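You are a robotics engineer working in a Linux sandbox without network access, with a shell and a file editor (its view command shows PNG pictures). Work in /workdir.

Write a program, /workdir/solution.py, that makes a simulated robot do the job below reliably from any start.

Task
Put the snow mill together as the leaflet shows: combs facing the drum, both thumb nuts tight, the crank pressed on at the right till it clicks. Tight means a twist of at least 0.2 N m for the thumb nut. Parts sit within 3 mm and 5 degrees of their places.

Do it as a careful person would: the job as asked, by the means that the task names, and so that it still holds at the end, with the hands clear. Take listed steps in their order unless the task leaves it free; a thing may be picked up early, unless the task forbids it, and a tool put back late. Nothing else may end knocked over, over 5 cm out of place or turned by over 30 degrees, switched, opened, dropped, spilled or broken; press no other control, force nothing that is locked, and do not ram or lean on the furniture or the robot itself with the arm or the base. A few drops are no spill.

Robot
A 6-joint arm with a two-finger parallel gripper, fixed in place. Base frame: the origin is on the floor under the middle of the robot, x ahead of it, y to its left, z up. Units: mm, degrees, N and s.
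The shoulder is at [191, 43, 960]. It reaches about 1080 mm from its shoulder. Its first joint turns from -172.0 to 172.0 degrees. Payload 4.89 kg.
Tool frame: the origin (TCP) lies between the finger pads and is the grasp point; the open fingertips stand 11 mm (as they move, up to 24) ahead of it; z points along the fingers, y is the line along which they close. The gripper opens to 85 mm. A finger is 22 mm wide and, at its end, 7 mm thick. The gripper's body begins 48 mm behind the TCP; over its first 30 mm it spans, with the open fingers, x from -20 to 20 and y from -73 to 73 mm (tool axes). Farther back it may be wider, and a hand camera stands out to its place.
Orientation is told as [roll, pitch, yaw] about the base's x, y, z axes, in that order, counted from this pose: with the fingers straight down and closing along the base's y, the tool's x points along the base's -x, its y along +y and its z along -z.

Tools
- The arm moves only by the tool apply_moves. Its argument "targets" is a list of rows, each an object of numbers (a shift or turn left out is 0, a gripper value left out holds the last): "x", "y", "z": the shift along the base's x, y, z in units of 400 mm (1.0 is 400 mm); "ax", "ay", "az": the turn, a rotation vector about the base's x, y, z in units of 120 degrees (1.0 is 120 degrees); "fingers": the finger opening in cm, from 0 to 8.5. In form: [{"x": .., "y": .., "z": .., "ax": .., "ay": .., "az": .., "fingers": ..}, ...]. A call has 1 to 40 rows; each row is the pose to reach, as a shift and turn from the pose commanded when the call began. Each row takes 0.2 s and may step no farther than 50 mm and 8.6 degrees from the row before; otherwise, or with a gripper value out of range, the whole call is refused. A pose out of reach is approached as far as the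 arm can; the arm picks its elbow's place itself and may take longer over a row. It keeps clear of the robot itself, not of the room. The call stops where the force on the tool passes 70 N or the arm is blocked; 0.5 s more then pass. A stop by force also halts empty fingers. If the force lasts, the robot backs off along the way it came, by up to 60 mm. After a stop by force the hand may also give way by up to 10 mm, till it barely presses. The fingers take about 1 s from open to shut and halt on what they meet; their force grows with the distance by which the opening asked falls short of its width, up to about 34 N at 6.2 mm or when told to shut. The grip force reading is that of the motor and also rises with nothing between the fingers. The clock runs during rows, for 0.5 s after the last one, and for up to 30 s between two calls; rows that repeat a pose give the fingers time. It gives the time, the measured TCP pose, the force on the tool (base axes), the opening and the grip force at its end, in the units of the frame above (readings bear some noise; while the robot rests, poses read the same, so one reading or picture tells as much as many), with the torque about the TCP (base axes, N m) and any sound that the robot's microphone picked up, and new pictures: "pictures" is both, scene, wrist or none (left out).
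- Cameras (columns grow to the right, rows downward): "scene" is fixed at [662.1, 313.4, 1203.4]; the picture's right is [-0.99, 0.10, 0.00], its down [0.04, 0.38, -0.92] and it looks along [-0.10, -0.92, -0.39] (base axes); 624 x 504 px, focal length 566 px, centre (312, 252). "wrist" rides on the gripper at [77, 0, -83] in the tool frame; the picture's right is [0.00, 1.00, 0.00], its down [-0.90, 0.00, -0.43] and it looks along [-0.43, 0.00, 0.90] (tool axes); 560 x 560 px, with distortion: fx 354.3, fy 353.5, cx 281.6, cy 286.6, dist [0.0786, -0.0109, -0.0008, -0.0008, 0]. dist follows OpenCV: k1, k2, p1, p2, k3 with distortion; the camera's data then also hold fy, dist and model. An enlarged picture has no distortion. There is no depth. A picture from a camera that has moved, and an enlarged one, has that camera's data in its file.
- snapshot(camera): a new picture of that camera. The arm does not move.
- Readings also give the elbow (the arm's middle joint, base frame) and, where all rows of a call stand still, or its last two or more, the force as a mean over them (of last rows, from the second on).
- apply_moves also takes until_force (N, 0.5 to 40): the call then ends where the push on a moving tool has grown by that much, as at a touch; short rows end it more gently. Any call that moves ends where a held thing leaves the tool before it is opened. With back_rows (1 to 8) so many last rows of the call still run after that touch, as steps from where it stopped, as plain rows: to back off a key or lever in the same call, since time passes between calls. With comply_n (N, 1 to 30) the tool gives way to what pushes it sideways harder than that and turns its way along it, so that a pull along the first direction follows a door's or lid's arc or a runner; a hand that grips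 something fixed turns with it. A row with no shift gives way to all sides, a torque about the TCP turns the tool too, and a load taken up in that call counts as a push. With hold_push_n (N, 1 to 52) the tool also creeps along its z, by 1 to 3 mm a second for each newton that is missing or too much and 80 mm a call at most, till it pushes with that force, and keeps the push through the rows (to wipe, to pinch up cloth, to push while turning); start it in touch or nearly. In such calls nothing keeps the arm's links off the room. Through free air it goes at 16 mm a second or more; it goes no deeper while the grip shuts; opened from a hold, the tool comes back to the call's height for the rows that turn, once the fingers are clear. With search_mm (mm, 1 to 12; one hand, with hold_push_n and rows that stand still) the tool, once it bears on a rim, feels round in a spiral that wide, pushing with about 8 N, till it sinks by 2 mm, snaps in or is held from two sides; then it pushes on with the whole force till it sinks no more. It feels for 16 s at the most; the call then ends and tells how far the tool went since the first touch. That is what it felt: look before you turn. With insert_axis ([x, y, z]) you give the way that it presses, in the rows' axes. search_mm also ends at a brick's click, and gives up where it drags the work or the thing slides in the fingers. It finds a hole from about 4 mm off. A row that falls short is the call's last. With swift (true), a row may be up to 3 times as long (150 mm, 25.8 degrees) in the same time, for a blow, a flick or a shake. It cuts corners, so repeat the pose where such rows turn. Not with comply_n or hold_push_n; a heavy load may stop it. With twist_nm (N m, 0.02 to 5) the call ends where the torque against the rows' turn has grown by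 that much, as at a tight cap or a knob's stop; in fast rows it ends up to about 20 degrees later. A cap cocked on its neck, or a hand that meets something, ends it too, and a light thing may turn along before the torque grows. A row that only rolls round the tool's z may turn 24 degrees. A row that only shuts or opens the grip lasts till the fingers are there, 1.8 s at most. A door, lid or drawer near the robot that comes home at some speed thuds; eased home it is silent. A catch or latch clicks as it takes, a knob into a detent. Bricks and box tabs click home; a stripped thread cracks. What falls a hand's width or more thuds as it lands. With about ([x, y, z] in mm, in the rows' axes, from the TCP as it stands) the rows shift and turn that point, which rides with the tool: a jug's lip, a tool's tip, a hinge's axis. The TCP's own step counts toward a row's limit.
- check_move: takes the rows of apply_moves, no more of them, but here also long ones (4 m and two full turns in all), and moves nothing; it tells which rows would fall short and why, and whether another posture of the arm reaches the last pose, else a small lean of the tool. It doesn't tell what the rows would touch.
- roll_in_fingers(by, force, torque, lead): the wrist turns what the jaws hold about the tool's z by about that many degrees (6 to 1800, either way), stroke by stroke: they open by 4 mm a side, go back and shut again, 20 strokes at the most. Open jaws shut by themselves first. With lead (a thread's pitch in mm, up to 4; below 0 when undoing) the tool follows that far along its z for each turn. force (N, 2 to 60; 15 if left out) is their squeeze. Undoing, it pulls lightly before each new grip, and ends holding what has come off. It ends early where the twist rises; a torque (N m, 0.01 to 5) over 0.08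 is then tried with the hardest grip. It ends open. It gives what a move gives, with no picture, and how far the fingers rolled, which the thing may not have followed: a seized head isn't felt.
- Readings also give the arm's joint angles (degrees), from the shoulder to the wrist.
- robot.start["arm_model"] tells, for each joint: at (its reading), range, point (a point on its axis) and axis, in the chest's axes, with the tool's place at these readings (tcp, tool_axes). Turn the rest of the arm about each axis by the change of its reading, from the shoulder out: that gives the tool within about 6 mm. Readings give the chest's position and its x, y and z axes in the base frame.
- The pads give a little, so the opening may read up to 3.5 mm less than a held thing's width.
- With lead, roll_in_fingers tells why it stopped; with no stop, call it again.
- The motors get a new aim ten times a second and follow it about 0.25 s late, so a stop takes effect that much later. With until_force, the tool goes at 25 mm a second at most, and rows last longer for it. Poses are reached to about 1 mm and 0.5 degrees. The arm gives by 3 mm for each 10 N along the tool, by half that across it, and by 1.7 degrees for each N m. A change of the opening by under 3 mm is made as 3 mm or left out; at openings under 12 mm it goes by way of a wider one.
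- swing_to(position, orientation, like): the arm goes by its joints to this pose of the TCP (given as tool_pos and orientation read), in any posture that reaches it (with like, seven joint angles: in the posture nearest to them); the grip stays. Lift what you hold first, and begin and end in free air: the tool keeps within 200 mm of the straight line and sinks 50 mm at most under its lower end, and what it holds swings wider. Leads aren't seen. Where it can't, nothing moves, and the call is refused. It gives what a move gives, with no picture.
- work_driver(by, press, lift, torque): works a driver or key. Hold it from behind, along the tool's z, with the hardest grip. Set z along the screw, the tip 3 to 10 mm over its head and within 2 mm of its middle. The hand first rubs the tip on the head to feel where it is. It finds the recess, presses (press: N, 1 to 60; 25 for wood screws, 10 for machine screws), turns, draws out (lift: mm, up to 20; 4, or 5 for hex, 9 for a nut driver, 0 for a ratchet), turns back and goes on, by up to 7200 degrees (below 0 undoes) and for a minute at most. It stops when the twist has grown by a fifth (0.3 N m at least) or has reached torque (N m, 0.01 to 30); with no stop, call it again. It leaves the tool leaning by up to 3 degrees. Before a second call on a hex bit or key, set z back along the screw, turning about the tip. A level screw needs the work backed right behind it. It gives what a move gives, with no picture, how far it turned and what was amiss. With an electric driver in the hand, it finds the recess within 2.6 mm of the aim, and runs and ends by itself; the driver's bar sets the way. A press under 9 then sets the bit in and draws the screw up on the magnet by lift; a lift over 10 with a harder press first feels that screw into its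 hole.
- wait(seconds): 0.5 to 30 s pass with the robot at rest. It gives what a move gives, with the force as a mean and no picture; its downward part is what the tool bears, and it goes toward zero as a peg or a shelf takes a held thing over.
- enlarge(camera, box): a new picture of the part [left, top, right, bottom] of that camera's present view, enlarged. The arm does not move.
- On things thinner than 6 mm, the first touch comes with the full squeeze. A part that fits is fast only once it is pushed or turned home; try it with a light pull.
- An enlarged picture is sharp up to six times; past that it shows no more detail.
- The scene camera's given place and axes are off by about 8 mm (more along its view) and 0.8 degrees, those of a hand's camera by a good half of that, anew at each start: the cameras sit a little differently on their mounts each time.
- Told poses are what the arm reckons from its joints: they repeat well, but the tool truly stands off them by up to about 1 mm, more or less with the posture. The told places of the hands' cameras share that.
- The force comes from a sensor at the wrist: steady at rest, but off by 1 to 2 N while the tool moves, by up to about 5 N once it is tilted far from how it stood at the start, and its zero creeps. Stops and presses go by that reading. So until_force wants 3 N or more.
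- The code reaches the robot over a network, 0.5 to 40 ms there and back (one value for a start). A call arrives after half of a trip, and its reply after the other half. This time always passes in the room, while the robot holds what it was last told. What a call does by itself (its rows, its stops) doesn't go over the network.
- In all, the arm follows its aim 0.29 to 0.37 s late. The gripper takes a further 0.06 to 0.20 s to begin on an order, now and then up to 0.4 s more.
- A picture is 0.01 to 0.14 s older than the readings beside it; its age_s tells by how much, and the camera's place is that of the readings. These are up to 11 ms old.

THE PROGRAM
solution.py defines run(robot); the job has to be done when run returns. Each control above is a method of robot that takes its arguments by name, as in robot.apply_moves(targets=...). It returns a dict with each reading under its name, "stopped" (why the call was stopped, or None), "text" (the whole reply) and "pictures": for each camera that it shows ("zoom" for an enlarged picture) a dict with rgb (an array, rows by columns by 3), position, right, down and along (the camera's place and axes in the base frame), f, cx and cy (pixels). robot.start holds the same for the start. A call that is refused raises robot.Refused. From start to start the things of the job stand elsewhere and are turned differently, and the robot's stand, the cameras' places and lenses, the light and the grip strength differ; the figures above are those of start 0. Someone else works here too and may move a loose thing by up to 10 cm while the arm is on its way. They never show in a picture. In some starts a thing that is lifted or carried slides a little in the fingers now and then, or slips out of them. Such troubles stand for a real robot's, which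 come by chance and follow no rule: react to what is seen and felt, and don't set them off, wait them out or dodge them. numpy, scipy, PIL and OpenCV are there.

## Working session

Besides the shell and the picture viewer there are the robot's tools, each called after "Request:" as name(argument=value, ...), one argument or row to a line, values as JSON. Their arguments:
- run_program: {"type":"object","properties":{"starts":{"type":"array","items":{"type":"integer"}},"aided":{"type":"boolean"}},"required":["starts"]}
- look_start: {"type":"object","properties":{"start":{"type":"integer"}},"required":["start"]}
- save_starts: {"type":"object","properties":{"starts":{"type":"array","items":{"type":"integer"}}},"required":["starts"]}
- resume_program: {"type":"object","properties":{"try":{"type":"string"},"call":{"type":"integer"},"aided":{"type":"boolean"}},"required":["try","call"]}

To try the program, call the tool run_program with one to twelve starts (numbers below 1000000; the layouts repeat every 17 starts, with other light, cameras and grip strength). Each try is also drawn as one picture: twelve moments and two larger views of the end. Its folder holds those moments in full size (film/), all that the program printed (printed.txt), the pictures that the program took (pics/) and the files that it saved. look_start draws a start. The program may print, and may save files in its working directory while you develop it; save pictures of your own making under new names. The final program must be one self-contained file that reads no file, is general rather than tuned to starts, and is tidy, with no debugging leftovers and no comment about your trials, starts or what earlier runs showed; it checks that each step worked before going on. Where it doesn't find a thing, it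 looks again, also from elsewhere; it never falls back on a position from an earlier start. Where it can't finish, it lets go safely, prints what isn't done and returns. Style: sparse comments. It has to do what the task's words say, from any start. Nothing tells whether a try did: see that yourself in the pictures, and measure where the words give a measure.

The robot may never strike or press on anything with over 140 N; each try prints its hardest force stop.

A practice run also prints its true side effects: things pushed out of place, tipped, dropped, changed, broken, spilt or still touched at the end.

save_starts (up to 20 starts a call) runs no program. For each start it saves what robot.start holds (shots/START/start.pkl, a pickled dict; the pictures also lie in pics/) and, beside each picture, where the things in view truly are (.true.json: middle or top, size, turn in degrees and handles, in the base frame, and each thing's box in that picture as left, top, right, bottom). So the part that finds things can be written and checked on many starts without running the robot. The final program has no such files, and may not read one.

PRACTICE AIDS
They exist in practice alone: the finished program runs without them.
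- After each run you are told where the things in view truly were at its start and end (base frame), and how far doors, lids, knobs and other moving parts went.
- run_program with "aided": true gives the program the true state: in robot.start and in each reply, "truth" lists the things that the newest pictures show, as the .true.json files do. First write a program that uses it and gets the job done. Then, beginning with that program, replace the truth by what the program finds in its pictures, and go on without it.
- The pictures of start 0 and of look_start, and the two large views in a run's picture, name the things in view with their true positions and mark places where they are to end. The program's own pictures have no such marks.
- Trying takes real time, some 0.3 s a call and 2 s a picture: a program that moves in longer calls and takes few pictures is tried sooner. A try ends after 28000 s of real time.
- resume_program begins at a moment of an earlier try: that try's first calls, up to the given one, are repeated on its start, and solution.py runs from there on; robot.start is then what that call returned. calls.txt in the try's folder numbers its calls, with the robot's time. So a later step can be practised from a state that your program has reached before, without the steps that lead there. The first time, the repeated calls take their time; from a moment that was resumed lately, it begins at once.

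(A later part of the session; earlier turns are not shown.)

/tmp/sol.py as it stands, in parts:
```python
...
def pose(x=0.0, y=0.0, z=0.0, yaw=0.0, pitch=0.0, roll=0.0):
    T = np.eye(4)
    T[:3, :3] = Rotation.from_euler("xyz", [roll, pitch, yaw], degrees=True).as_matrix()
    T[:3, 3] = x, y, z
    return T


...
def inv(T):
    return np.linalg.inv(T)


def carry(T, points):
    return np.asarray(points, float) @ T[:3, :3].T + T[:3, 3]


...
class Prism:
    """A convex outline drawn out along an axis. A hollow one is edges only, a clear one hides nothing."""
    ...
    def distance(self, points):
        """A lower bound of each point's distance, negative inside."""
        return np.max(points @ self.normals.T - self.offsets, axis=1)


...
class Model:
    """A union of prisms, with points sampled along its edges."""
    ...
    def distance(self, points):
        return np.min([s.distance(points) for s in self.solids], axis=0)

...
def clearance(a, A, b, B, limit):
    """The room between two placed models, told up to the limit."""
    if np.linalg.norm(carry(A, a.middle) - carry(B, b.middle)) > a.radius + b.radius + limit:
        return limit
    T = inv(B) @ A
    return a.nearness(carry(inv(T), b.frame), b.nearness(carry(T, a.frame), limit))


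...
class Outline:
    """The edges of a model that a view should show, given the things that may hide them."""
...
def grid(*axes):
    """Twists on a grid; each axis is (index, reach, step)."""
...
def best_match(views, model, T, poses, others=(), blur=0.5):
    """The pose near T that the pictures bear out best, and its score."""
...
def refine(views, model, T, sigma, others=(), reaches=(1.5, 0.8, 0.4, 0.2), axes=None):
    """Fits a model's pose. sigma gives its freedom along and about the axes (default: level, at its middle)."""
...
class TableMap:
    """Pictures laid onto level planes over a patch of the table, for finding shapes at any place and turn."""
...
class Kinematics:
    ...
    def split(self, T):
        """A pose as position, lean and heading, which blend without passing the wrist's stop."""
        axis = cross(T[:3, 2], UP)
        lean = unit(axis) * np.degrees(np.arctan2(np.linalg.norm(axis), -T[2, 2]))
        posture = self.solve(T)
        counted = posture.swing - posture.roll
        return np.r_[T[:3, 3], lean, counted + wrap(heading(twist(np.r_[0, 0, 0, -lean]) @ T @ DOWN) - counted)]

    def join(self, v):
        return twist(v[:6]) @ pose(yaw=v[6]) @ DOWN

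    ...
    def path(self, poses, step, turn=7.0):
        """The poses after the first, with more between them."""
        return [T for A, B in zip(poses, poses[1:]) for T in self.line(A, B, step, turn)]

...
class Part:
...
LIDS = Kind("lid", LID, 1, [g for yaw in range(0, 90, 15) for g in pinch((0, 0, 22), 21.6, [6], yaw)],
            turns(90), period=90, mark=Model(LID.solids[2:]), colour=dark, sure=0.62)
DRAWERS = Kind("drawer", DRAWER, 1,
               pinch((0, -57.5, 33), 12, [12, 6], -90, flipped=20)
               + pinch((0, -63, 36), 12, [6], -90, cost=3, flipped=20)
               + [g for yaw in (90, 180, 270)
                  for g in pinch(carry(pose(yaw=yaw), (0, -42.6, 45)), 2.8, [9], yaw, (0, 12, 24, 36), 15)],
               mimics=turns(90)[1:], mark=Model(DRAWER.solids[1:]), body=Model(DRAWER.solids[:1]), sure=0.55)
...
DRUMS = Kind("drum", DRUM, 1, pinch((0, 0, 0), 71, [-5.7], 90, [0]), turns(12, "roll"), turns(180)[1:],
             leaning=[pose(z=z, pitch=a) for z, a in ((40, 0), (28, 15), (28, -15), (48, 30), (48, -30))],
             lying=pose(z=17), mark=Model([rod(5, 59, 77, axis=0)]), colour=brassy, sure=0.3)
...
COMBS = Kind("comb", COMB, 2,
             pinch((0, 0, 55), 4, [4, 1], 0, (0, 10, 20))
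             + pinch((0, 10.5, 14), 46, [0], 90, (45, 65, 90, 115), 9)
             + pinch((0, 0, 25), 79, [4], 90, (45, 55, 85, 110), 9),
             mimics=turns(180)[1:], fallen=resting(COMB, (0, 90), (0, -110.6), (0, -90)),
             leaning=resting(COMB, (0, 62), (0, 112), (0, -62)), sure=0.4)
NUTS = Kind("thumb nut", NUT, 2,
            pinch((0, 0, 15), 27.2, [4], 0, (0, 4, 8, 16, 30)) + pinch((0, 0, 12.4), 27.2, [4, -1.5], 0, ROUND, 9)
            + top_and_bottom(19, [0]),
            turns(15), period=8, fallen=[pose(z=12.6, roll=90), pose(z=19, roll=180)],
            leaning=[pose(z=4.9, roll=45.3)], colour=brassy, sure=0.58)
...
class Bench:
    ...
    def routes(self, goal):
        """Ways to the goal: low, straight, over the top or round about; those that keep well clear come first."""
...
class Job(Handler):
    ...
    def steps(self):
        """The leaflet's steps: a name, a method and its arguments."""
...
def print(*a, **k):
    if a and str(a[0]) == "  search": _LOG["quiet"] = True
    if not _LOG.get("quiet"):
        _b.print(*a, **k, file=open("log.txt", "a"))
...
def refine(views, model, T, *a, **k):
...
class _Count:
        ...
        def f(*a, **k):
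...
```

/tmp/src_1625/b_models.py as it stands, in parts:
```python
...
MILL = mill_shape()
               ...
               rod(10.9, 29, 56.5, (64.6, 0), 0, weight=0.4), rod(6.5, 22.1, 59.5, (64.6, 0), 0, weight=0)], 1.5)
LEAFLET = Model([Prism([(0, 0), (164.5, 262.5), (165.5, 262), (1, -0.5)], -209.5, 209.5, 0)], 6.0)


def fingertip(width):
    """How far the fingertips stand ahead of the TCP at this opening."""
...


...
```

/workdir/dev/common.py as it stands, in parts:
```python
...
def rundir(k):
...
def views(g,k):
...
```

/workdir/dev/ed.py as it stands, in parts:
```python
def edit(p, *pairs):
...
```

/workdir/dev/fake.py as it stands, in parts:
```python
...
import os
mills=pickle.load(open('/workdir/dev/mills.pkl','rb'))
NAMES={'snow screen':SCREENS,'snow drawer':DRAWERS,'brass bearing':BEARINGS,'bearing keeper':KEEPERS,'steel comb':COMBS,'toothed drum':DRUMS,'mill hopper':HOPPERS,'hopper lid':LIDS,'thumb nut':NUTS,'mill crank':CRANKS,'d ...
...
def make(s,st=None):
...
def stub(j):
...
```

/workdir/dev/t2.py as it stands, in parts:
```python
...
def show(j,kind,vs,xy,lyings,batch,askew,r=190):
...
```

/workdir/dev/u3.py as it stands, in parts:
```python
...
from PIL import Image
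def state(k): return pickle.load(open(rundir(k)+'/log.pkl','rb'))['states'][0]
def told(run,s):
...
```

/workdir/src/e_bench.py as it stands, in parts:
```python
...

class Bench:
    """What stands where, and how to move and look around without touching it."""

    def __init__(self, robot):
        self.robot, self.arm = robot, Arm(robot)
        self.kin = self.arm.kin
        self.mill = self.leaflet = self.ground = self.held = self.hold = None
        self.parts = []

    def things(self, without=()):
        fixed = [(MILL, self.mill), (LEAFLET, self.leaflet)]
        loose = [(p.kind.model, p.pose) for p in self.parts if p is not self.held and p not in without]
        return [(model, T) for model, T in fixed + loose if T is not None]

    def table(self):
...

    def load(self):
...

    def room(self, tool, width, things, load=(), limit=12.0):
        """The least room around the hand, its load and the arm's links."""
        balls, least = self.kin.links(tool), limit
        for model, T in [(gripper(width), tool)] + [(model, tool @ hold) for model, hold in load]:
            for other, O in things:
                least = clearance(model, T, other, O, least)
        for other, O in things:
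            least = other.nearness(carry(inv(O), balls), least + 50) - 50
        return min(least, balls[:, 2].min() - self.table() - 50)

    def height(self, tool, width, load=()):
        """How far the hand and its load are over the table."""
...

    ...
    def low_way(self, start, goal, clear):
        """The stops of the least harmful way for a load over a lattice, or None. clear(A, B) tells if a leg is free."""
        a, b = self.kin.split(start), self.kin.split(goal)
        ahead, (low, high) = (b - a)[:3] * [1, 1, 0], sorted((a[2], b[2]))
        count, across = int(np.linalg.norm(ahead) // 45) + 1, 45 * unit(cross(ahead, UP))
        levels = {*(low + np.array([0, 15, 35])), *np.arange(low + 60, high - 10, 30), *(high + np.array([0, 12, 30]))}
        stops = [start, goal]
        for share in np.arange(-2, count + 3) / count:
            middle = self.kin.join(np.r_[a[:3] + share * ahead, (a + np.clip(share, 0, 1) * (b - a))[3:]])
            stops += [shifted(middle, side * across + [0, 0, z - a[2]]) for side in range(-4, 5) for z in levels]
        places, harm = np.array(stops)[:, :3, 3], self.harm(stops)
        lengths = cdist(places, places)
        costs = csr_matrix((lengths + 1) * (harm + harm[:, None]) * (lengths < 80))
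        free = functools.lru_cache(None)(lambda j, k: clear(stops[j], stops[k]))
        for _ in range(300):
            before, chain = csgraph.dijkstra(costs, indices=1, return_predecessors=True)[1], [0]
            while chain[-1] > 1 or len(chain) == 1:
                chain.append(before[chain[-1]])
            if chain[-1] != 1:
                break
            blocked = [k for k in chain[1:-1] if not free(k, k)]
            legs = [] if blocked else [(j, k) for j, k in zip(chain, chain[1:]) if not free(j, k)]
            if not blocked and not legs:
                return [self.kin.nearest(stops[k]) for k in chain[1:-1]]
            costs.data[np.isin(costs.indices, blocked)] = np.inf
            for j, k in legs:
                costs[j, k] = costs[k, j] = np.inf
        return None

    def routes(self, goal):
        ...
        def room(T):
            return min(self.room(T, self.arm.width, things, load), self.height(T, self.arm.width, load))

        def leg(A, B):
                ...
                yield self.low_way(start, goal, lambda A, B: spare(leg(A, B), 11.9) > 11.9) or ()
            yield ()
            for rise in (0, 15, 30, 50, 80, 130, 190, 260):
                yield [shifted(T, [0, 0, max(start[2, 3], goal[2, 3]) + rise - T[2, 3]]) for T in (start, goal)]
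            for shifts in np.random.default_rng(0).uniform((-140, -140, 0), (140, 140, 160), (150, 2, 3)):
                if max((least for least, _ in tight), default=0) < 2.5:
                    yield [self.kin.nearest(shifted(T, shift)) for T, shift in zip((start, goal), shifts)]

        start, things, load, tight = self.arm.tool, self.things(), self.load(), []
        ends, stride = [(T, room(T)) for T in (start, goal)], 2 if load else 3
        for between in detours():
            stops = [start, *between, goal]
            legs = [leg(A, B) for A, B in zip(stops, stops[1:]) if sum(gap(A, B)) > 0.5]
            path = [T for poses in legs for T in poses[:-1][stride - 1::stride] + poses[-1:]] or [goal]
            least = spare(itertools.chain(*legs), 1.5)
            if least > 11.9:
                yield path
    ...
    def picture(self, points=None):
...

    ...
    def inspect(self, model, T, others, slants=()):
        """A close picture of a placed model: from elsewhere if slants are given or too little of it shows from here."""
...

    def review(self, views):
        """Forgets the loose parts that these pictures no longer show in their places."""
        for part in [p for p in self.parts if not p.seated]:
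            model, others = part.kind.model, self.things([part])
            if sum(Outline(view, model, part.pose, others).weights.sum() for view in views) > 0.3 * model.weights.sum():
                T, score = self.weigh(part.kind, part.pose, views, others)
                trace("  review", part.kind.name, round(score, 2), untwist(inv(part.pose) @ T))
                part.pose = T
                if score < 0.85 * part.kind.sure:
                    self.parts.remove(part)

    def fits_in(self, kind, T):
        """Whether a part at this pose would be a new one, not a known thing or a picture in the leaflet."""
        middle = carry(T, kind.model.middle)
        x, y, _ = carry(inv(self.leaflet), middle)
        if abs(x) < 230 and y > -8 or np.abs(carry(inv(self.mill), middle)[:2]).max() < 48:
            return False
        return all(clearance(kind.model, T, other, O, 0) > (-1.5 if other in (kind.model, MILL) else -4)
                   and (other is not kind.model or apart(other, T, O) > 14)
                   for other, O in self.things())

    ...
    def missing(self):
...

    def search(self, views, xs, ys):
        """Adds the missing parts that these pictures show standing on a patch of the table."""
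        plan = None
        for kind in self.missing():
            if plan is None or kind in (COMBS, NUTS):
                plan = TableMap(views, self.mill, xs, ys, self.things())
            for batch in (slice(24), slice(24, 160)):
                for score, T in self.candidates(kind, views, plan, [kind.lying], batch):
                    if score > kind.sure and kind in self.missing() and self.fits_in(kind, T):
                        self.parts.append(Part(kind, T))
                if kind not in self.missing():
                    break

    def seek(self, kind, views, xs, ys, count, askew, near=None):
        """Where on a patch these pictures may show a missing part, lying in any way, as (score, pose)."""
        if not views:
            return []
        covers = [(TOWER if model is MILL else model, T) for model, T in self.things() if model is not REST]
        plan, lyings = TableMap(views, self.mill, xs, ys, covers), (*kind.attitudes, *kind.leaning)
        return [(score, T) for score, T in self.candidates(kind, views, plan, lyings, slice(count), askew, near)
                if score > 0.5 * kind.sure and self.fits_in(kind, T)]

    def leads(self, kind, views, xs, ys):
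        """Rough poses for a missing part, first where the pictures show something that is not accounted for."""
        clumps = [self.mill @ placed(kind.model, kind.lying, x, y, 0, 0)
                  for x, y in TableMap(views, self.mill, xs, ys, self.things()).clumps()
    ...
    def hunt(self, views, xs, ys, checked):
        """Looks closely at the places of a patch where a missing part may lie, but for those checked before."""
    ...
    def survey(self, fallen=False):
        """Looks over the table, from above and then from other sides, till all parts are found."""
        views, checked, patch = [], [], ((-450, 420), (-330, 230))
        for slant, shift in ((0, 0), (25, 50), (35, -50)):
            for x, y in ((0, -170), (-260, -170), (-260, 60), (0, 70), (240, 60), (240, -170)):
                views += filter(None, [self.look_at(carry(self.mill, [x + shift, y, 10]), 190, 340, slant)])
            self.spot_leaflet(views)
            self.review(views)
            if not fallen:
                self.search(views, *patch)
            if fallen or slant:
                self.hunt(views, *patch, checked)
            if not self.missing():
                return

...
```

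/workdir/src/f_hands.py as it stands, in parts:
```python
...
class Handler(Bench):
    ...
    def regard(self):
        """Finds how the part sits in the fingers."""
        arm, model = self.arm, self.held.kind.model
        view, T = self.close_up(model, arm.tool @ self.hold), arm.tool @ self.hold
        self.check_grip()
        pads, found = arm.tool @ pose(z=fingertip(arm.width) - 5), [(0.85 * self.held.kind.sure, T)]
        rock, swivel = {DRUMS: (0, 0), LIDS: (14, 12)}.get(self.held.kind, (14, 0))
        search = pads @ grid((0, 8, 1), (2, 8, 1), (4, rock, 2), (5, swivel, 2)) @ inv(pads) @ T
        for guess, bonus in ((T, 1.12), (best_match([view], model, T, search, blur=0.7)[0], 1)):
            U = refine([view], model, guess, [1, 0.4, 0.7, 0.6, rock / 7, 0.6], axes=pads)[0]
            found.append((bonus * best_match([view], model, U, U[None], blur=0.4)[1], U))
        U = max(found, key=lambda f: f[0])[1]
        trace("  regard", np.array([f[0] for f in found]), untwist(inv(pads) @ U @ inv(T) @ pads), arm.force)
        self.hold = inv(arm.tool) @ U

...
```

View /workdir/v/t.png

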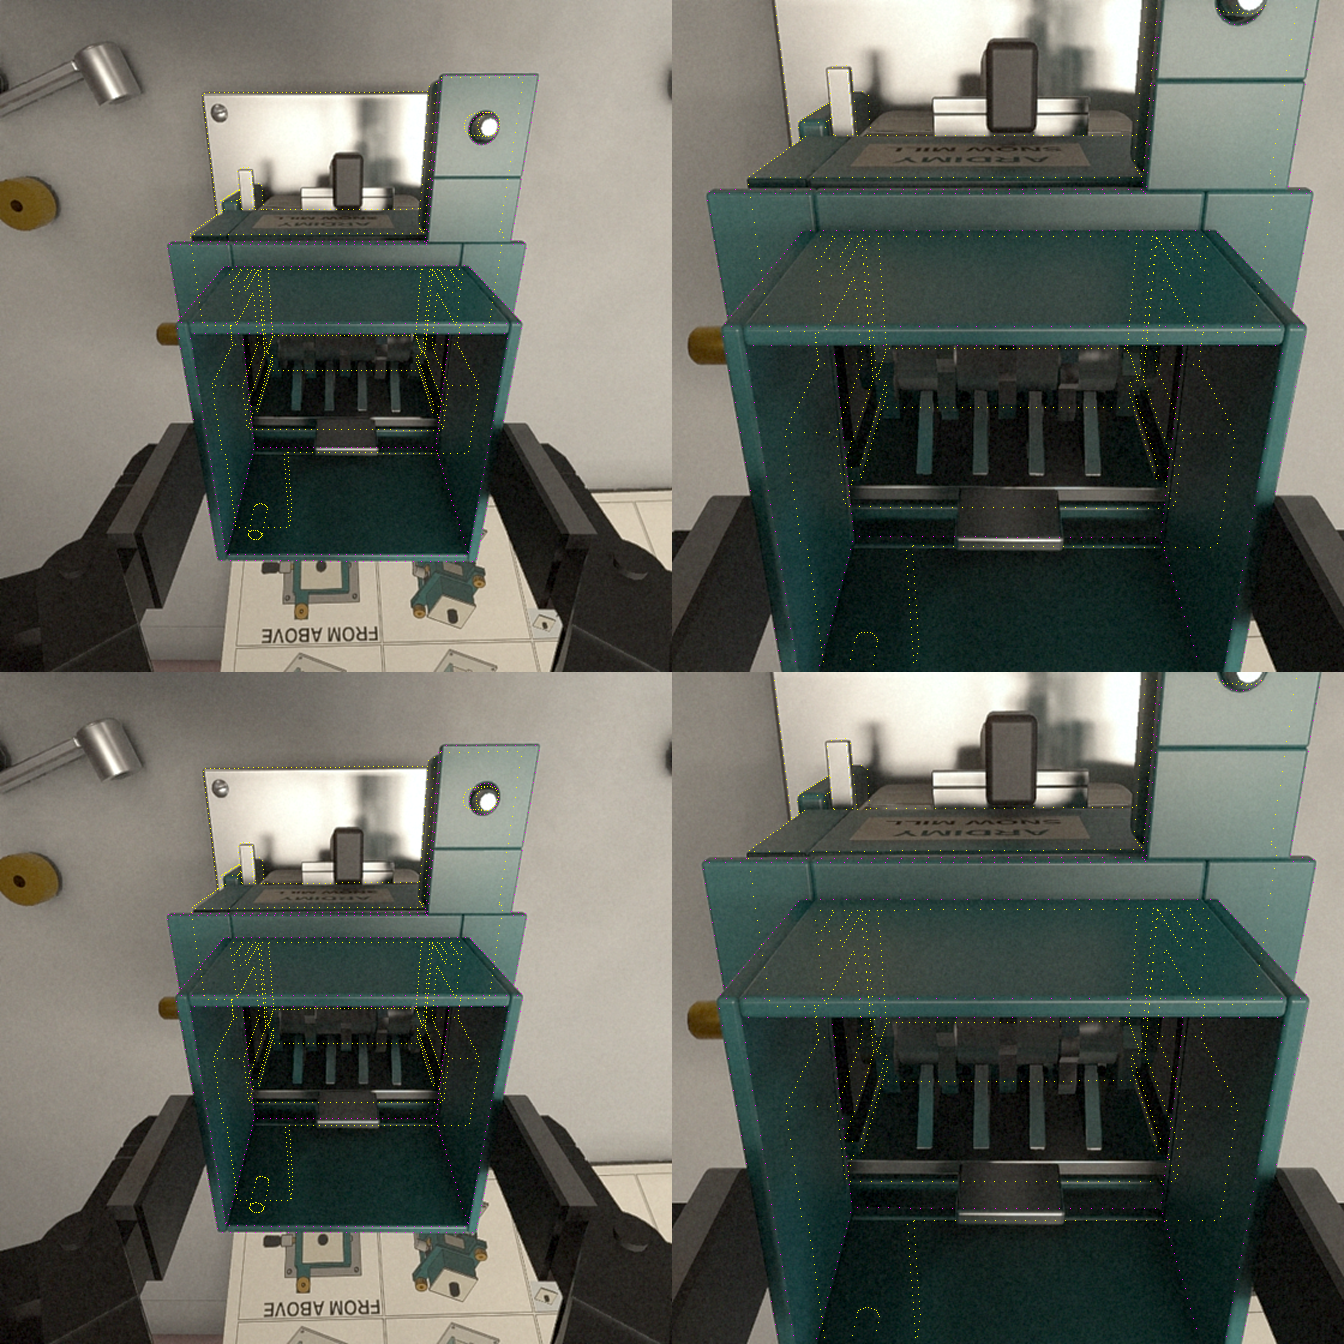

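```bash
cd /workdir && cp -r src /tmp/src_1745 && cat dev/ed.py && cat > /tmp/e1.py <<'E'
import sys; sys.path.insert(0,'/workdir/dev')
from ed import edit
edit('/workdir/src/b_models.py',
('''-209.5, 209.5, 0)], 6.0)
''','''-209.5, 209.5, 0)], 6.0)
NEXT_BENCH = Model([Prism([(115, 0), (280, 270), (450, 0)], -900, -370, 0)], 12.0)  # not ours to enter
'''))
edit('/workdir/src/e_bench.py',
('''class Bench:
''','''WORKPLACE = (-450, 420), (-330, 230)  # x and y in the mill's frame


class Bench:
'''),
('''fixed = [(MILL, self.mill), (LEAFLET, self.leaflet)]''','''fixed = [(MILL, self.mill), (LEAFLET, self.leaflet), (NEXT_BENCH, self.mill)]'''),
('''    def room(self, tool, width, things, load=(), limit=12.0):
''','''    def slack(self):
        """How far the held part can slide before it leaves the fingertips."""
        points = carry(self.hold, self.held.kind.model.frame)
        return fingertip(self.arm.width) - points[np.abs(points[:, 0]) < 12, 2].min(initial=fingertip(self.arm.width))

    def sagged(self):
        """The load as it may hang after sliding in the fingers."""
        return [(model, pose(z=max(0.0, self.slack() - 8), pitch=np.clip(-lever / 3.5, -15, 15)) @ hold)
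                for model, hold in self.load() for lever in carry(hold, model.middle)[:1]]

    def room(self, tool, width, things, load=(), limit=12.0):
'''),
('''*(high + np.array([0, 12, 30]))}''','''*(high + np.array([0, 12, 26]))}'''),
('''            return min(self.room(T, self.arm.width, things, load), self.height(T, self.arm.width, load))
''','''            below = [6 + clearance(model, T @ hold, *thing, 12) / 2 for model, hold in sagged for thing in things]
            return min(self.room(T, self.arm.width, things, load), self.height(T, self.arm.width, load), *below)
'''),
('''start, things, load, tight = self.arm.tool, self.things(), self.load(), []''','''start, things, load, sagged, tight = self.arm.tool, self.things(), self.load(), self.sagged(), []'''),
('''        """Whether a part at this pose would be a new one, not a known thing or a picture in the leaflet."""
        middle = carry(T, kind.model.middle)
        x, y, _ = carry(inv(self.leaflet), middle)
        if abs(x) < 230 and y > -8 or np.abs(carry(inv(self.mill), middle)[:2]).max() < 48:
            return False
''','''        """Whether a part at this pose would be a new one in the workplace, not a known thing or a leaflet's picture."""
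        (x, y), place = (carry(inv(origin) @ T, kind.model.middle)[:2] for origin in (self.leaflet, self.mill))
        astray = np.any(place != np.clip(place, *np.transpose(WORKPLACE)))
        if astray or abs(x) < 230 and y > -8 or np.abs(place).max() < 48:
            return False
'''),
('''    def search(self, views, xs, ys):
        """Adds the missing parts that these pictures show standing on a patch of the table."""
        plan = None
        for kind in self.missing():
            if plan is None or kind in (COMBS, NUTS):
                plan = TableMap(views, self.mill, xs, ys, self.things())
''','''    def search(self, views):
        """Adds the missing parts that these pictures show standing on the table. Gives the doubtful ones."""
        plan, doubtful = None, []
        for kind in self.missing():
            if plan is None or kind in (COMBS, NUTS):
                plan = TableMap(views, self.mill, *WORKPLACE, self.things())
'''),
('''                        self.parts.append(Part(kind, T))
                if kind not in self.missing():
                    break
''','''                        self.parts.append(Part(kind, T))
                        doubtful += self.parts[-1:] * (score < 1.3 * kind.sure)
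                if kind not in self.missing():
                    break
        return doubtful

    def take_stock(self, views):
        """Searches the pictures, adding close ones of the doubtful finds, till no find is disproved."""
        for _ in range(4):
            doubtful = self.search(views)
            for part in doubtful:
                views.append(self.inspect(part.kind.model, part.pose, self.things([part]), [25]))
                self.review(views[-1:], [part], 0.05)
            if all(part in self.parts for part in doubtful):
                return
'''),
('''    def review(self, views):
        """Forgets the loose parts that these pictures no longer show in their places."""
        for part in [p for p in self.parts if not p.seated]:
            model, others = part.kind.model, self.things([part])
            if sum(Outline(view, model, part.pose, others).weights.sum() for view in views) > 0.3 * model.weights.sum():
''','''    def review(self, views, parts=None, share=0.3):
        """Forgets the loose parts that these pictures do not show in their places, if that share should show."""
        for part in parts or [p for p in self.parts if not p.seated]:
            model, others = part.kind.model, self.things([part])
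            if sum(Outline(v, model, part.pose, others).weights.sum() for v in views) > share * model.weights.sum():
'''),
('''        views, checked, patch = [], [], ((-450, 420), (-330, 230))
''','''        views, checked = [], []
'''),
('''                self.search(views, *patch)
''','''                self.take_stock(views)
'''),
('''self.hunt(views, *patch, checked)''','''self.hunt(views, *WORKPLACE, checked)'''),
)
edit('/workdir/src/f_hands.py',
('''        rock, swivel = {DRUMS: (0, 0), LIDS: (14, 12)}.get(self.held.kind, (14, 0))
        search = pads @ grid((0, 8, 1), (2, 8, 1), (4, rock, 2), (5, swivel, 2)) @ inv(pads) @ T
        for guess, bonus in ((T, 1.12), (best_match([view], model, T, search, blur=0.7)[0], 1)):
            U = refine([view], model, guess, [1, 0.4, 0.7, 0.6, rock / 7, 0.6], axes=pads)[0]
''','''        rock, swivel = {DRUMS: (0, 0), LIDS: (14, 12), DRAWERS: (24, 0)}.get(self.held.kind, (14, 0))
        slides, guesses = grid((0, 8, 1), (2, 8, 1), (4, rock, 2), (5, swivel, 2)), [(T, 1.12)]
        for depth, bonus in ((0, 1), (self.slack() - 8, 0.92))[:1 + (self.slack() > 9)]:
            slid = pads @ pose(z=depth) @ inv(pads) @ T
            guesses.append((best_match([view], model, slid, pads @ slides @ inv(pads) @ slid, blur=0.7)[0], bonus))
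        for guess, bonus in guesses:
            U = refine([view], model, guess, [1, 0.4, 0.7, 0.6, min(2, rock), 0.6], axes=pads)[0]
'''))
E
python /tmp/e1.py && ./build.sh && cat dev/fake.py | head -70; cat dev/routes.py | head -50
```

```text
def edit(p, *pairs):
    p='/workdir/src/'+p; s=open(p).read()
    for a,b in pairs:
        assert s.count(a)==1,(p,a,s.count(a)); s=s.replace(a,b)
    open(p,'w').write(s)
def between(p,a,b,new):
    p='/workdir/src/'+p; s=open(p).read(); i=s.index(a); j=s.index(b,i) if b else len(s); open(p,'w').write(s[:i]+new+s[j:])
# route statistics on the stand-in
from fake import *
def go(s):
    j=stub(make(s)); tr=j.travel; rec=[]
    def travel(goal):
        if j.held:
            t=time.time(); path=next(j.routes(goal)); t=time.time()-t
            fine=j.kin.path([j.arm.tool,*path],10)
            P=np.array([carry(inv(j.mill)@T@j.hold,j.held.kind.model.middle) for T in fine]); H=np.array([min(carry(T@j.hold,j.held.kind.model.corners)[:,2])-j.table() for T in fine])
            d=np.r_[0,np.linalg.norm(np.diff(P,axis=0),axis=1)]
            over=np.array([min([99]+[p.kind.model.nearness(carry(inv(p.pose),[[*carry(j.mill,q)[:2],p.pose[2,3]+8]]),99) for p in j.parts if not p.seated and p is not j.held]) for q in P])<8
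            rec.append((j.held.kind.name,d.sum(),d[H>75].sum(),d[over].sum(),H.max(),t))
        tr(goal)
    j.travel=travel
    import io,contextlib
    with contextlib.redirect_stdout(io.StringIO()):
        for name,step,*args in j.steps(): j.started=None; step(*args)
    print(s,' '.join(f'{n[:3]} {a:.0f}/{b:.0f}/{c:.0f}' for n,a,b,c,h,t in rec),'| high',round(sum(r[2] for r in rec)),'over',round(sum(r[3] for r in rec)),'len',round(sum(r[1] for r in rec)),'t',round(sum(r[5] for r in rec)),flush=True)
for s in map(int,sys.argv[1:]): go(s)Traceback (most recent call last):
  File "/tmp/e1.py", line 3, in <module>
    edit('/workdir/src/b_models.py',
    ~~~~^^^^^^^^^^^^^^^^^^^^^^^^^^^^
    ('''-209.5, 209.5, 0)], 6.0)
    ^^^^^^^^^^^^^^^^^^^^^^^^^^^^
    ''','''-209.5, 209.5, 0)], 6.0)
    ^^^^^^^^^^^^^^^^^^^^^^^^^^^^^^^
    NEXT_BENCH = Model([Prism([(115, 0), (280, 270), (450, 0)], -900, -370, 0)], 12.0)  # not ours to enter
    ^^^^^^^^^^^^^^^^^^^^^^^^^^^^^^^^^^^^^^^^^^^^^^^^^^^^^^^^^^^^^^^^^^^^^^^^^^^^^^^^^^^^^^^^^^^^^^^^^^^^^^^
    '''))
    ^^^^^
  File "/workdir/dev/ed.py", line 2, in edit
    p='/workdir/src/'+p; s=open(p).read()
                           ~~~~^^^
FileNotFoundError: [Errno 2] No such file or directory: '/workdir/src//workdir/src/b_models.py'
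```

```bash
cd /workdir && sed -i "s#'/workdir/src/#'#; s#(self.slack() - 8, 0.92))\[:1 + (self.slack() > 9)\]:#(self.slack() - 8, 0.92)):#" /tmp/e1.py && python /tmp/e1.py && ./build.sh && sed -n 1,60p dev/fake.py; sed -n '/    def regard/,/self.hold = inv/p' src/f_hands.py
```

```text
2133 solution.py
# geometry-only stand-in for the robot
from common import *
g=load('a-z'); globals().update(g)
import os
mills=pickle.load(open('/workdir/dev/mills.pkl','rb'))
NAMES={'snow screen':SCREENS,'snow drawer':DRAWERS,'brass bearing':BEARINGS,'bearing keeper':KEEPERS,'steel comb':COMBS,'toothed drum':DRUMS,'mill hopper':HOPPERS,'hopper lid':LIDS,'thumb nut':NUTS,'mill crank':CRANKS,'drum rest':RESTS}
LEAF={4:(-42,167,2.3),1:(0,209,0),0:(-7,201,-1),2:(-100,137,-8),3:(-58,198,-1),6:(0,209,0),7:(-68,209,0),12:(14,194,-1.5),13:(-101,147,3),15:(72,164,3.7)}
STATES=pickle.load(open('/workdir/dev/states.pkl','rb')) if os.path.exists('/workdir/dev/states.pkl') else {}
def make(s,st=None):
    class R: start=pickle.load(open(f'/workdir/shots/{s%17}/start.pkl','rb'))
    j=Job(R); st=st or STATES.get(s)
    if st:
        j.mill,j.leaflet=st['mill'],st['leaflet']
        for n,T,z in st['parts']: j.parts.append(Part(next(k for k in KINDS if k.name==n),T)); j.parts[-1].seated=z
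    else:
        j.mill=mills[s].copy(); j.mill[2,3]=740
        j.mill=pose(*j.mill[:3,3],heading(j.mill))
        x,y,a=LEAF.get(s,(0,209,0)); j.leaflet=j.mill@pose(x,y,0,a)
        for n,T in truth(s):
            k=NAMES[n]
            if k is CRANKS: T=shifted(T,[0,0,-10.6])@k.lying
            if not any(p.kind is k and gap(p.pose,T)[0]<5 for p in j.parts): j.parts.append(Part(k,T))
        if not any(p.kind is RESTS for p in j.parts):
            for p in list(j.parts):
                if p.kind is DRUMS: j.parts.append(Part(RESTS,raised(p.pose,-33)))
    j.ground=st['ground'] if st else cv2.convexHull(np.float32([carry(inv(j.mill),p.pose[:3,3])[:2] for p in j.parts]))
    j.reserved=[(RUNWAY,j.mill),(CRANK_ROOM,j.mill)]
    return j
def stub(j):
    a=j.arm; n=[0]
    def follow(poses,step=40,turn=7,**k):
        for T in poses: assert j.kin.reaches(T,0),('unreachable',j.kin.solve(T).spare,j.kin.solve(T).roll)
        a.tool=poses[-1]; a.sounds='snap'
        if 'twist_nm' in k: n[0]+=1; a.reply=dict(stopped='torque' if n[0]%4>1 else None,moment=0); return n[0]%4<2
        return True
    def grip(w):
        a.width=max(0,min(w,85))
        if getattr(j,'want',None) and w<j.want-5: a.width=j.want; j.want=None
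        if w==0 and sys._getframe(1).f_code.co_name=='tighten': a.width=25
    a.follow=follow; a.grip=grip; a.can_pass=lambda p:True; a.rest=lambda *x:None
    j.close_up=lambda *x:None; j.locate=lambda *x:True; j.regard=lambda:None; j.mill_here=lambda:j.mill; j.scene=lambda:None
    pick=j.pick
    def p2(plan): j.want=plan.grasp.width; pick(plan)
    j.pick=p2
    def offset(part,seat,axis=2,move=False): j.inspect(part.kind.model,j.mill@seat,j.things([part]),move); return np.eye(4)
    j.offset=offset
    class V:
        def shows(s,*a): return False
    j.close_up=lambda *x:V()
    push=j.push
    j.push=lambda *x: push(*x)*0
    j.find_again=lambda p:None
    feel=a.feel
    a.feel=lambda T,*x: feel(raised(T,5),*x) and False if sys._getframe(1).f_code.co_name=='drag' and x[0]==4 else feel(T,*x)
    a.tool=shifted(DOWN,carry(j.mill,[0,-100,300])); a.width=85
    return j
def trial(j,label,first=0):
    import io,contextlib,traceback
    t=time.time(); out=io.StringIO(); ok=True
    with contextlib.redirect_stdout(out):
    def regard(self):
        """Finds how the part sits in the fingers."""
        arm, model = self.arm, self.held.kind.model
        view, T = self.close_up(model, arm.tool @ self.hold), arm.tool @ self.hold
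        self.check_grip()
        pads, found = arm.tool @ pose(z=fingertip(arm.width) - 5), [(0.85 * self.held.kind.sure, T)]
        rock, swivel = {DRUMS: (0, 0), LIDS: (14, 12), DRAWERS: (24, 0)}.get(self.held.kind, (14, 0))
        slides, guesses = grid((0, 8, 1), (2, 8, 1), (4, rock, 2), (5, swivel, 2)), [(T, 1.12)]
        for depth, bonus in ((0, 1), (self.slack() - 8, 0.92)):
            slid = pads @ pose(z=depth) @ inv(pads) @ T
            guesses.append((best_match([view], model, slid, pads @ slides @ inv(pads) @ slid, blur=0.7)[0], bonus))
        for guess, bonus in guesses:
            U = refine([view], model, guess, [1, 0.4, 0.7, 0.6, min(2, rock), 0.6], axes=pads)[0]
            found.append((bonus * best_match([view], model, U, U[None], blur=0.4)[1], U))
        U = max(found, key=lambda f: f[0])[1]
        trace("  regard", np.array([f[0] for f in found]), untwist(inv(pads) @ U @ inv(T) @ pads), arm.force)
        self.hold = inv(arm.tool) @ U
```

```bash
cd /workdir/dev && nproc && cat > u5.py <<'E'
from common import *
import multiprocessing as mp, io, contextlib
g=load('abcdef'); g['trace']=lambda *a:None
from u3 import view as pview, state
inv,untwist,pose=g['inv'],g['untwist'],g['pose']
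class A: pass
def regard(kind,v,T):
    h=object.__new__(g['Handler']); h.arm=A(); h.arm.tool,h.arm.width,h.arm.force=v.tool,v.width,0
    h.held=g['Part'](kind,T); h.hold=inv(v.tool)@T; h.close_up=lambda *a:v; h.check_grip=lambda:None
    sl=h.slack(); h.regard(); return v.tool@h.hold,sl
def one(run):
    V,L=views(g,run); F=L['fits']; out=[]; n=0; t=time.time()
    logs=[l for l in open(rundir(run)+'/log.txt') if l.startswith('  regard')]
    for a,b in zip(F,F[1:]):
        if len(a[0])==1 and len(b[0])==1 and a[0][0][0]==b[0][0][0] and a[1]==b[1]!='MILL':
            kind=next((k for k in g['KINDS'] if k.model is g.get(a[1])),None); i=a[0][0][0]; tool=L['views'][i]['tool']
            if kind is None or tool is None or L['views'][i]['width']>84: continue
            if kind.model.distance(g['carry'](inv(a[2])@tool,[[0,0,12]]))[0]>37: continue
            if sum(len(f[0])==1 and f[0][0][0]==i for f in F)!=2: continue
            v=V[i]; U,sl=regard(kind,v,a[2]); n+=1
            d=min(max(g['gap'](U,X)[0]/1.5,g['gap'](U,X)[1]/3) for X in (a[2],a[3],b[3]))
            pads=tool@pose(z=g['fingertip'](v.width)-5)
            if d>1: out.append((run,i,kind.name,round(sl),untwist(inv(pads)@U@inv(a[2])@pads).round(1),[round(g['best_match']([v],kind.model,X,X[None],blur=.4)[1],2) for X in (a[3],b[3],U)]))
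            del V[i]
    return run,n,len(logs),out,time.time()-t
if __name__=='__main__':
    for run,n,k,w,z in (('118',582,'HOPPERS',77,None),('117',197,'DRAWERS',12,None),('117',205,'DRAWERS',12,None)):
        st=state('048_start'+run); v=pview('047_start'+run,n,st['mount'],w); kind=g[k]
        T=st['mill']@pose(0,0,142.6) if k=='HOPPERS' else v.tool@min((x for x in kind.grasps if x.cost==0),key=lambda x:g['tilt'](inv(x.hold))).hold
        U,sl=regard(kind,v,T); pads=v.tool@pose(z=g['fingertip'](w)-5); print(run,n,sl,untwist(inv(pads)@U@inv(T)@pads))
    runs=[d.split('/')[-1] for p in sys.argv[1:] for d in sorted(glob.glob(f'/workdir/runs/{p}_*'))]
    with mp.Pool(4) as P:
        for run,n,m,out,t in P.imap(one,runs):
            print(run,n,m,round(t))
            for o in out: print('    ',*o[1:])
E
time ./py u5.py 048 045 034 033
```

```text
2
118 582 20.206638336993024 [-0.84  0.42 15.86  0.35 -0.32  0.11]
117 197 23.799999999999955 [ -1.22  -0.01  18.16   0.01 -13.47   0.11]
117 205 23.799999999999947 [ 4.47 -0.51 20.    0.4   7.91  0.47]
048_start115 8 8 4
048_start117 20 20 15
048_start118 20 20 15
048_start128 22 22 17
048_start131 19 19 13
048_start132 8 8 5
048_start133 18 18 14
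048_start134 19 19 17
048_start135 19 19 12
048_start149 20 20 17
048_start151 19 19 12
048_start152 19 19 13
045_start102 20 20 16
045_start103 17 17 12
045_start104 19 19 12
045_start105 16 16 11
045_start106 17 17 12
045_start107 22 22 14
045_start108 17 17 14
045_start109 19 19 16
045_start110 18 18 13
045_start111 19 19 15
045_start112 22 22 16
045_start113 18 18 14
034_start100 21 21 15
034_start101 57 57 40
     128 drawer 24 [-2.4  0.2 18.8  0.   0.2 -0.2] [-0.06, 0.46, 0.84]
     129 drawer 24 [-2.3  0.  18.5  0.  -0.1 -0.1] [0.03, 0.59, 0.86]
034_start94 21 21 16
034_start95 19 19 14
034_start96 18 18 12
034_start97 19 19 14
034_start98 17 17 12
034_start99 18 18 14
033_start85 19 19 14
033_start86 20 20 13
033_start87 19 19 12
033_start88 18 18 11
033_start89 17 17 14
033_start90 20 20 13
033_start91 17 17 12
033_start92 19 19 11
033_start93 17 17 6
real	2m25.842s
user	4m24.169s
sys	0m19.760s
```

```bash
cd /workdir/dev && sed -n 60,100p fake.py; cat > u6.py <<'E'
# route statistics on logged states
from fake import *
import multiprocessing as mp, io, contextlib
def go(run):
    st=pickle.load(open(rundir(run)+'/log.pkl','rb'))['states'][0]; s=int(run.split('start')[1])
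    st['parts']=[p for p in st['parts'] if (inv(st['mill'])@p[1])[0,3]>-400]
    j=stub(make(s,st)); tr=j.travel; rec=[]
    j.offset=lambda *a,**k: np.eye(4)
    def travel(goal):
        if j.held:
            t=time.time(); path=next(j.routes(goal)); t=time.time()-t
            fine=j.kin.path([j.arm.tool,*path],10); m=j.held.kind.model
            P=np.array([carry(inv(j.mill)@T@j.hold,m.middle) for T in fine]); H=np.array([min(carry(T@j.hold,m.corners)[:,2])-j.table() for T in fine])
            d=np.r_[0,np.linalg.norm(np.diff(P,axis=0),axis=1)]
            lever=carry(j.hold,m.middle)[0]; points=carry(j.hold,m.frame); sl=fingertip(j.arm.width)-points[np.abs(points[:,0])<12,2].min()
            worst=pose(z=sl-4,pitch=np.clip(-lever/3.5,-14,14))@j.hold
            mid=[T for T in fine if min(np.hypot(*(T-E)[:2,3]) for E in (j.arm.tool,goal))>12]
            c=min([12]+[clearance(m,T@worst,*th,12) for T in mid for th in j.things()])
            rec.append((j.held.kind.name,d.sum(),H.max(),c,t))
        tr(goal)
    j.travel=travel; t0=time.time(); err=''
    with contextlib.redirect_stdout(io.StringIO()):
        try:
            for name,step,*args in j.steps(): j.started=None; step(*args)
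        except Exception as e: err=name+repr(e)
    return f"{run[4:]} "+' '.join(f'{n[:3]} {a:.0f}/{h:.0f}/{c:.0f}' for n,a,h,c,t in rec if n[:3] in ('dra','scr','hop','lid','cra') or c<1)+f' | len {sum(r[1] for r in rec):.0f} t {sum(r[4] for r in rec):.0f} {time.time()-t0:.0f} {err}'
if __name__=='__main__':
    with mp.Pool(2) as P:
        for r in P.imap(go,sys.argv[1:]): print(r,flush=True)
E
time ./py u6.py 048_start117 048_start118 048_start131 048_start133 048_start128 045_start102 045_start103 045_start104 045_start105 045_start106 045_start107 045_start108 045_start109 045_start110 045_start112 045_start113
```

```text
    with contextlib.redirect_stdout(out):
        try:
            for name,step,*args in list(j.steps())[first:]: j.started=None; step(*args)
        except Exception as e: ok=False; print('FAIL',name,repr(e),[f.name for f in traceback.extract_tb(e.__traceback__)][1:])
    ls=[l for l in out.getvalue().splitlines() if l[0]!=' ' or ('span' in l and '1' not in l[:9])]
    print(label,round(time.time()-t),'s;','; '.join(l[:200] if 'FAIL' in l else l.split('[')[0].replace('fetch ','')[:22] for l in ls if not(l.startswith('fetch') and float(l.split()[-3])<4)),flush=True)
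    return ok
if __name__=='__main__':
    for s in map(int,sys.argv[1:]): trial(stub(make(s)),s)
start117 dra 735/235/12 scr 351/116/10 hop 299/169/12 cra 175/89/12 lid 384/190/8 | len 6249 t 14 68 
start118 dra 659/235/12 scr 428/116/12 hop 317/168/12 cra 186/89/12 lid 440/190/8 | len 6255 t 12 55 
start131 dra 773/235/12 scr 462/102/11 hop 276/169/7 cra 209/89/12 lid 527/190/8 | len 5779 t 12 41 
start133 dra 723/235/12 scr 424/116/8 hop 296/169/12 cra 174/89/12 lid 505/190/8 | len 6390 t 11 31 
start128 dra 628/235/12 scr 309/90/9 hop 294/169/7 cra 234/89/12 lid 384/190/8 | len 5316 t 13 59 
start102 dra 727/235/12 scr 354/116/9 hop 299/168/9 cra 170/89/12 lid 380/190/8 | len 5755 t 11 61 
start103 dra 635/235/12 scr 260/90/12 hop 328/169/12 cra 215/89/12 lid 444/190/8 | len 6194 t 13 64 
start104 dra 701/235/12 scr 428/116/8 hop 416/168/9 cra 612/42/12 cra 673/89/12 lid 368/190/8 | len 6882 t 11 38 
start105 dra 614/235/12 scr 397/90/10 hop 325/169/12 cra 169/89/12 lid 413/190/8 | len 5302 t 10 24 
start106 dra 738/235/12 scr 309/90/12 hop 328/168/12 cra 168/89/12 lid 385/190/8 | len 5979 t 10 27 
start107 dra 700/235/12 scr 488/102/9 hop 330/169/10 cra 198/89/12 lid 397/190/8 | len 6380 t 13 81 
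start108 dra 730/235/12 scr 413/102/11 hop 351/169/7 cra 225/89/12 lid 452/190/8 | len 6406 t 11 26 
start109 dra 614/235/12 scr 401/116/11 hop 290/169/11 cra 172/89/12 lid 367/190/8 | len 5174 t 9 29 
start110 dra 633/235/12 scr 384/116/11 hop 347/168/12 cra 188/89/12 lid 416/190/8 | len 5388 t 9 25 
start112 dra 37/43/12 dra 701/235/12 scr 409/90/10 hop 332/169/9 cra 180/89/12 lid 527/190/8 | len 6690 t 11 40 
start113 dra 641/235/12 scr 412/116/10 hop 287/168/11 cra 207/89/12 lid 381/190/8 | len 5022 t 8 26 
real	5m52.410s
user	11m30.144s
sys	0m0.635s
```

```bash
cd /workdir/dev && python - <<'E'
from ed import edit
edit('e_bench.py',
("pose(z=max(0.0, self.slack() - 8), pitch","pose(z=self.slack() - 3, pitch"),
("[6 + clearance(model, T @ hold, *thing, 12) / 2 for","[9 + clearance(model, T @ hold, *thing, 3) for"))
E
time ./py u6.py 048_start117 048_start118 048_start131 048_start133 045_start104 045_start105
```

```text
start117 dra 735/235/12 scr 337/102/5 hop 286/169/6 cra 175/89/12 lid 380/190/8 | len 6194 t 10 55 
start118 dra 659/235/12 scr 362/102/4 hop 302/168/5 cra 186/89/12 lid 440/190/8 | len 6172 t 9 44 
start131 dra 773/235/12 scr 378/90/5 hop 275/169/6 cra 209/89/12 lid 524/190/3 | len 5729 t 8 30 
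start133 dra 723/235/12 scr 383/102/4 hop 277/169/5 cra 174/89/12 lid 495/190/4 | len 6298 t 8 23 
start104 dra 581/175/4 scr 409/102/4 hop 404/168/5 cra 612/42/12 cra 673/89/12 lid 368/190/8 | len 6714 t 8 30 
start105 dra 614/235/12 scr 391/90/7 hop 301/169/5 cra 169/89/12 lid 503/190/4 | len 5314 t 8 18 
real	1m44.540s
user	3m19.725s
sys	0m0.356s
```

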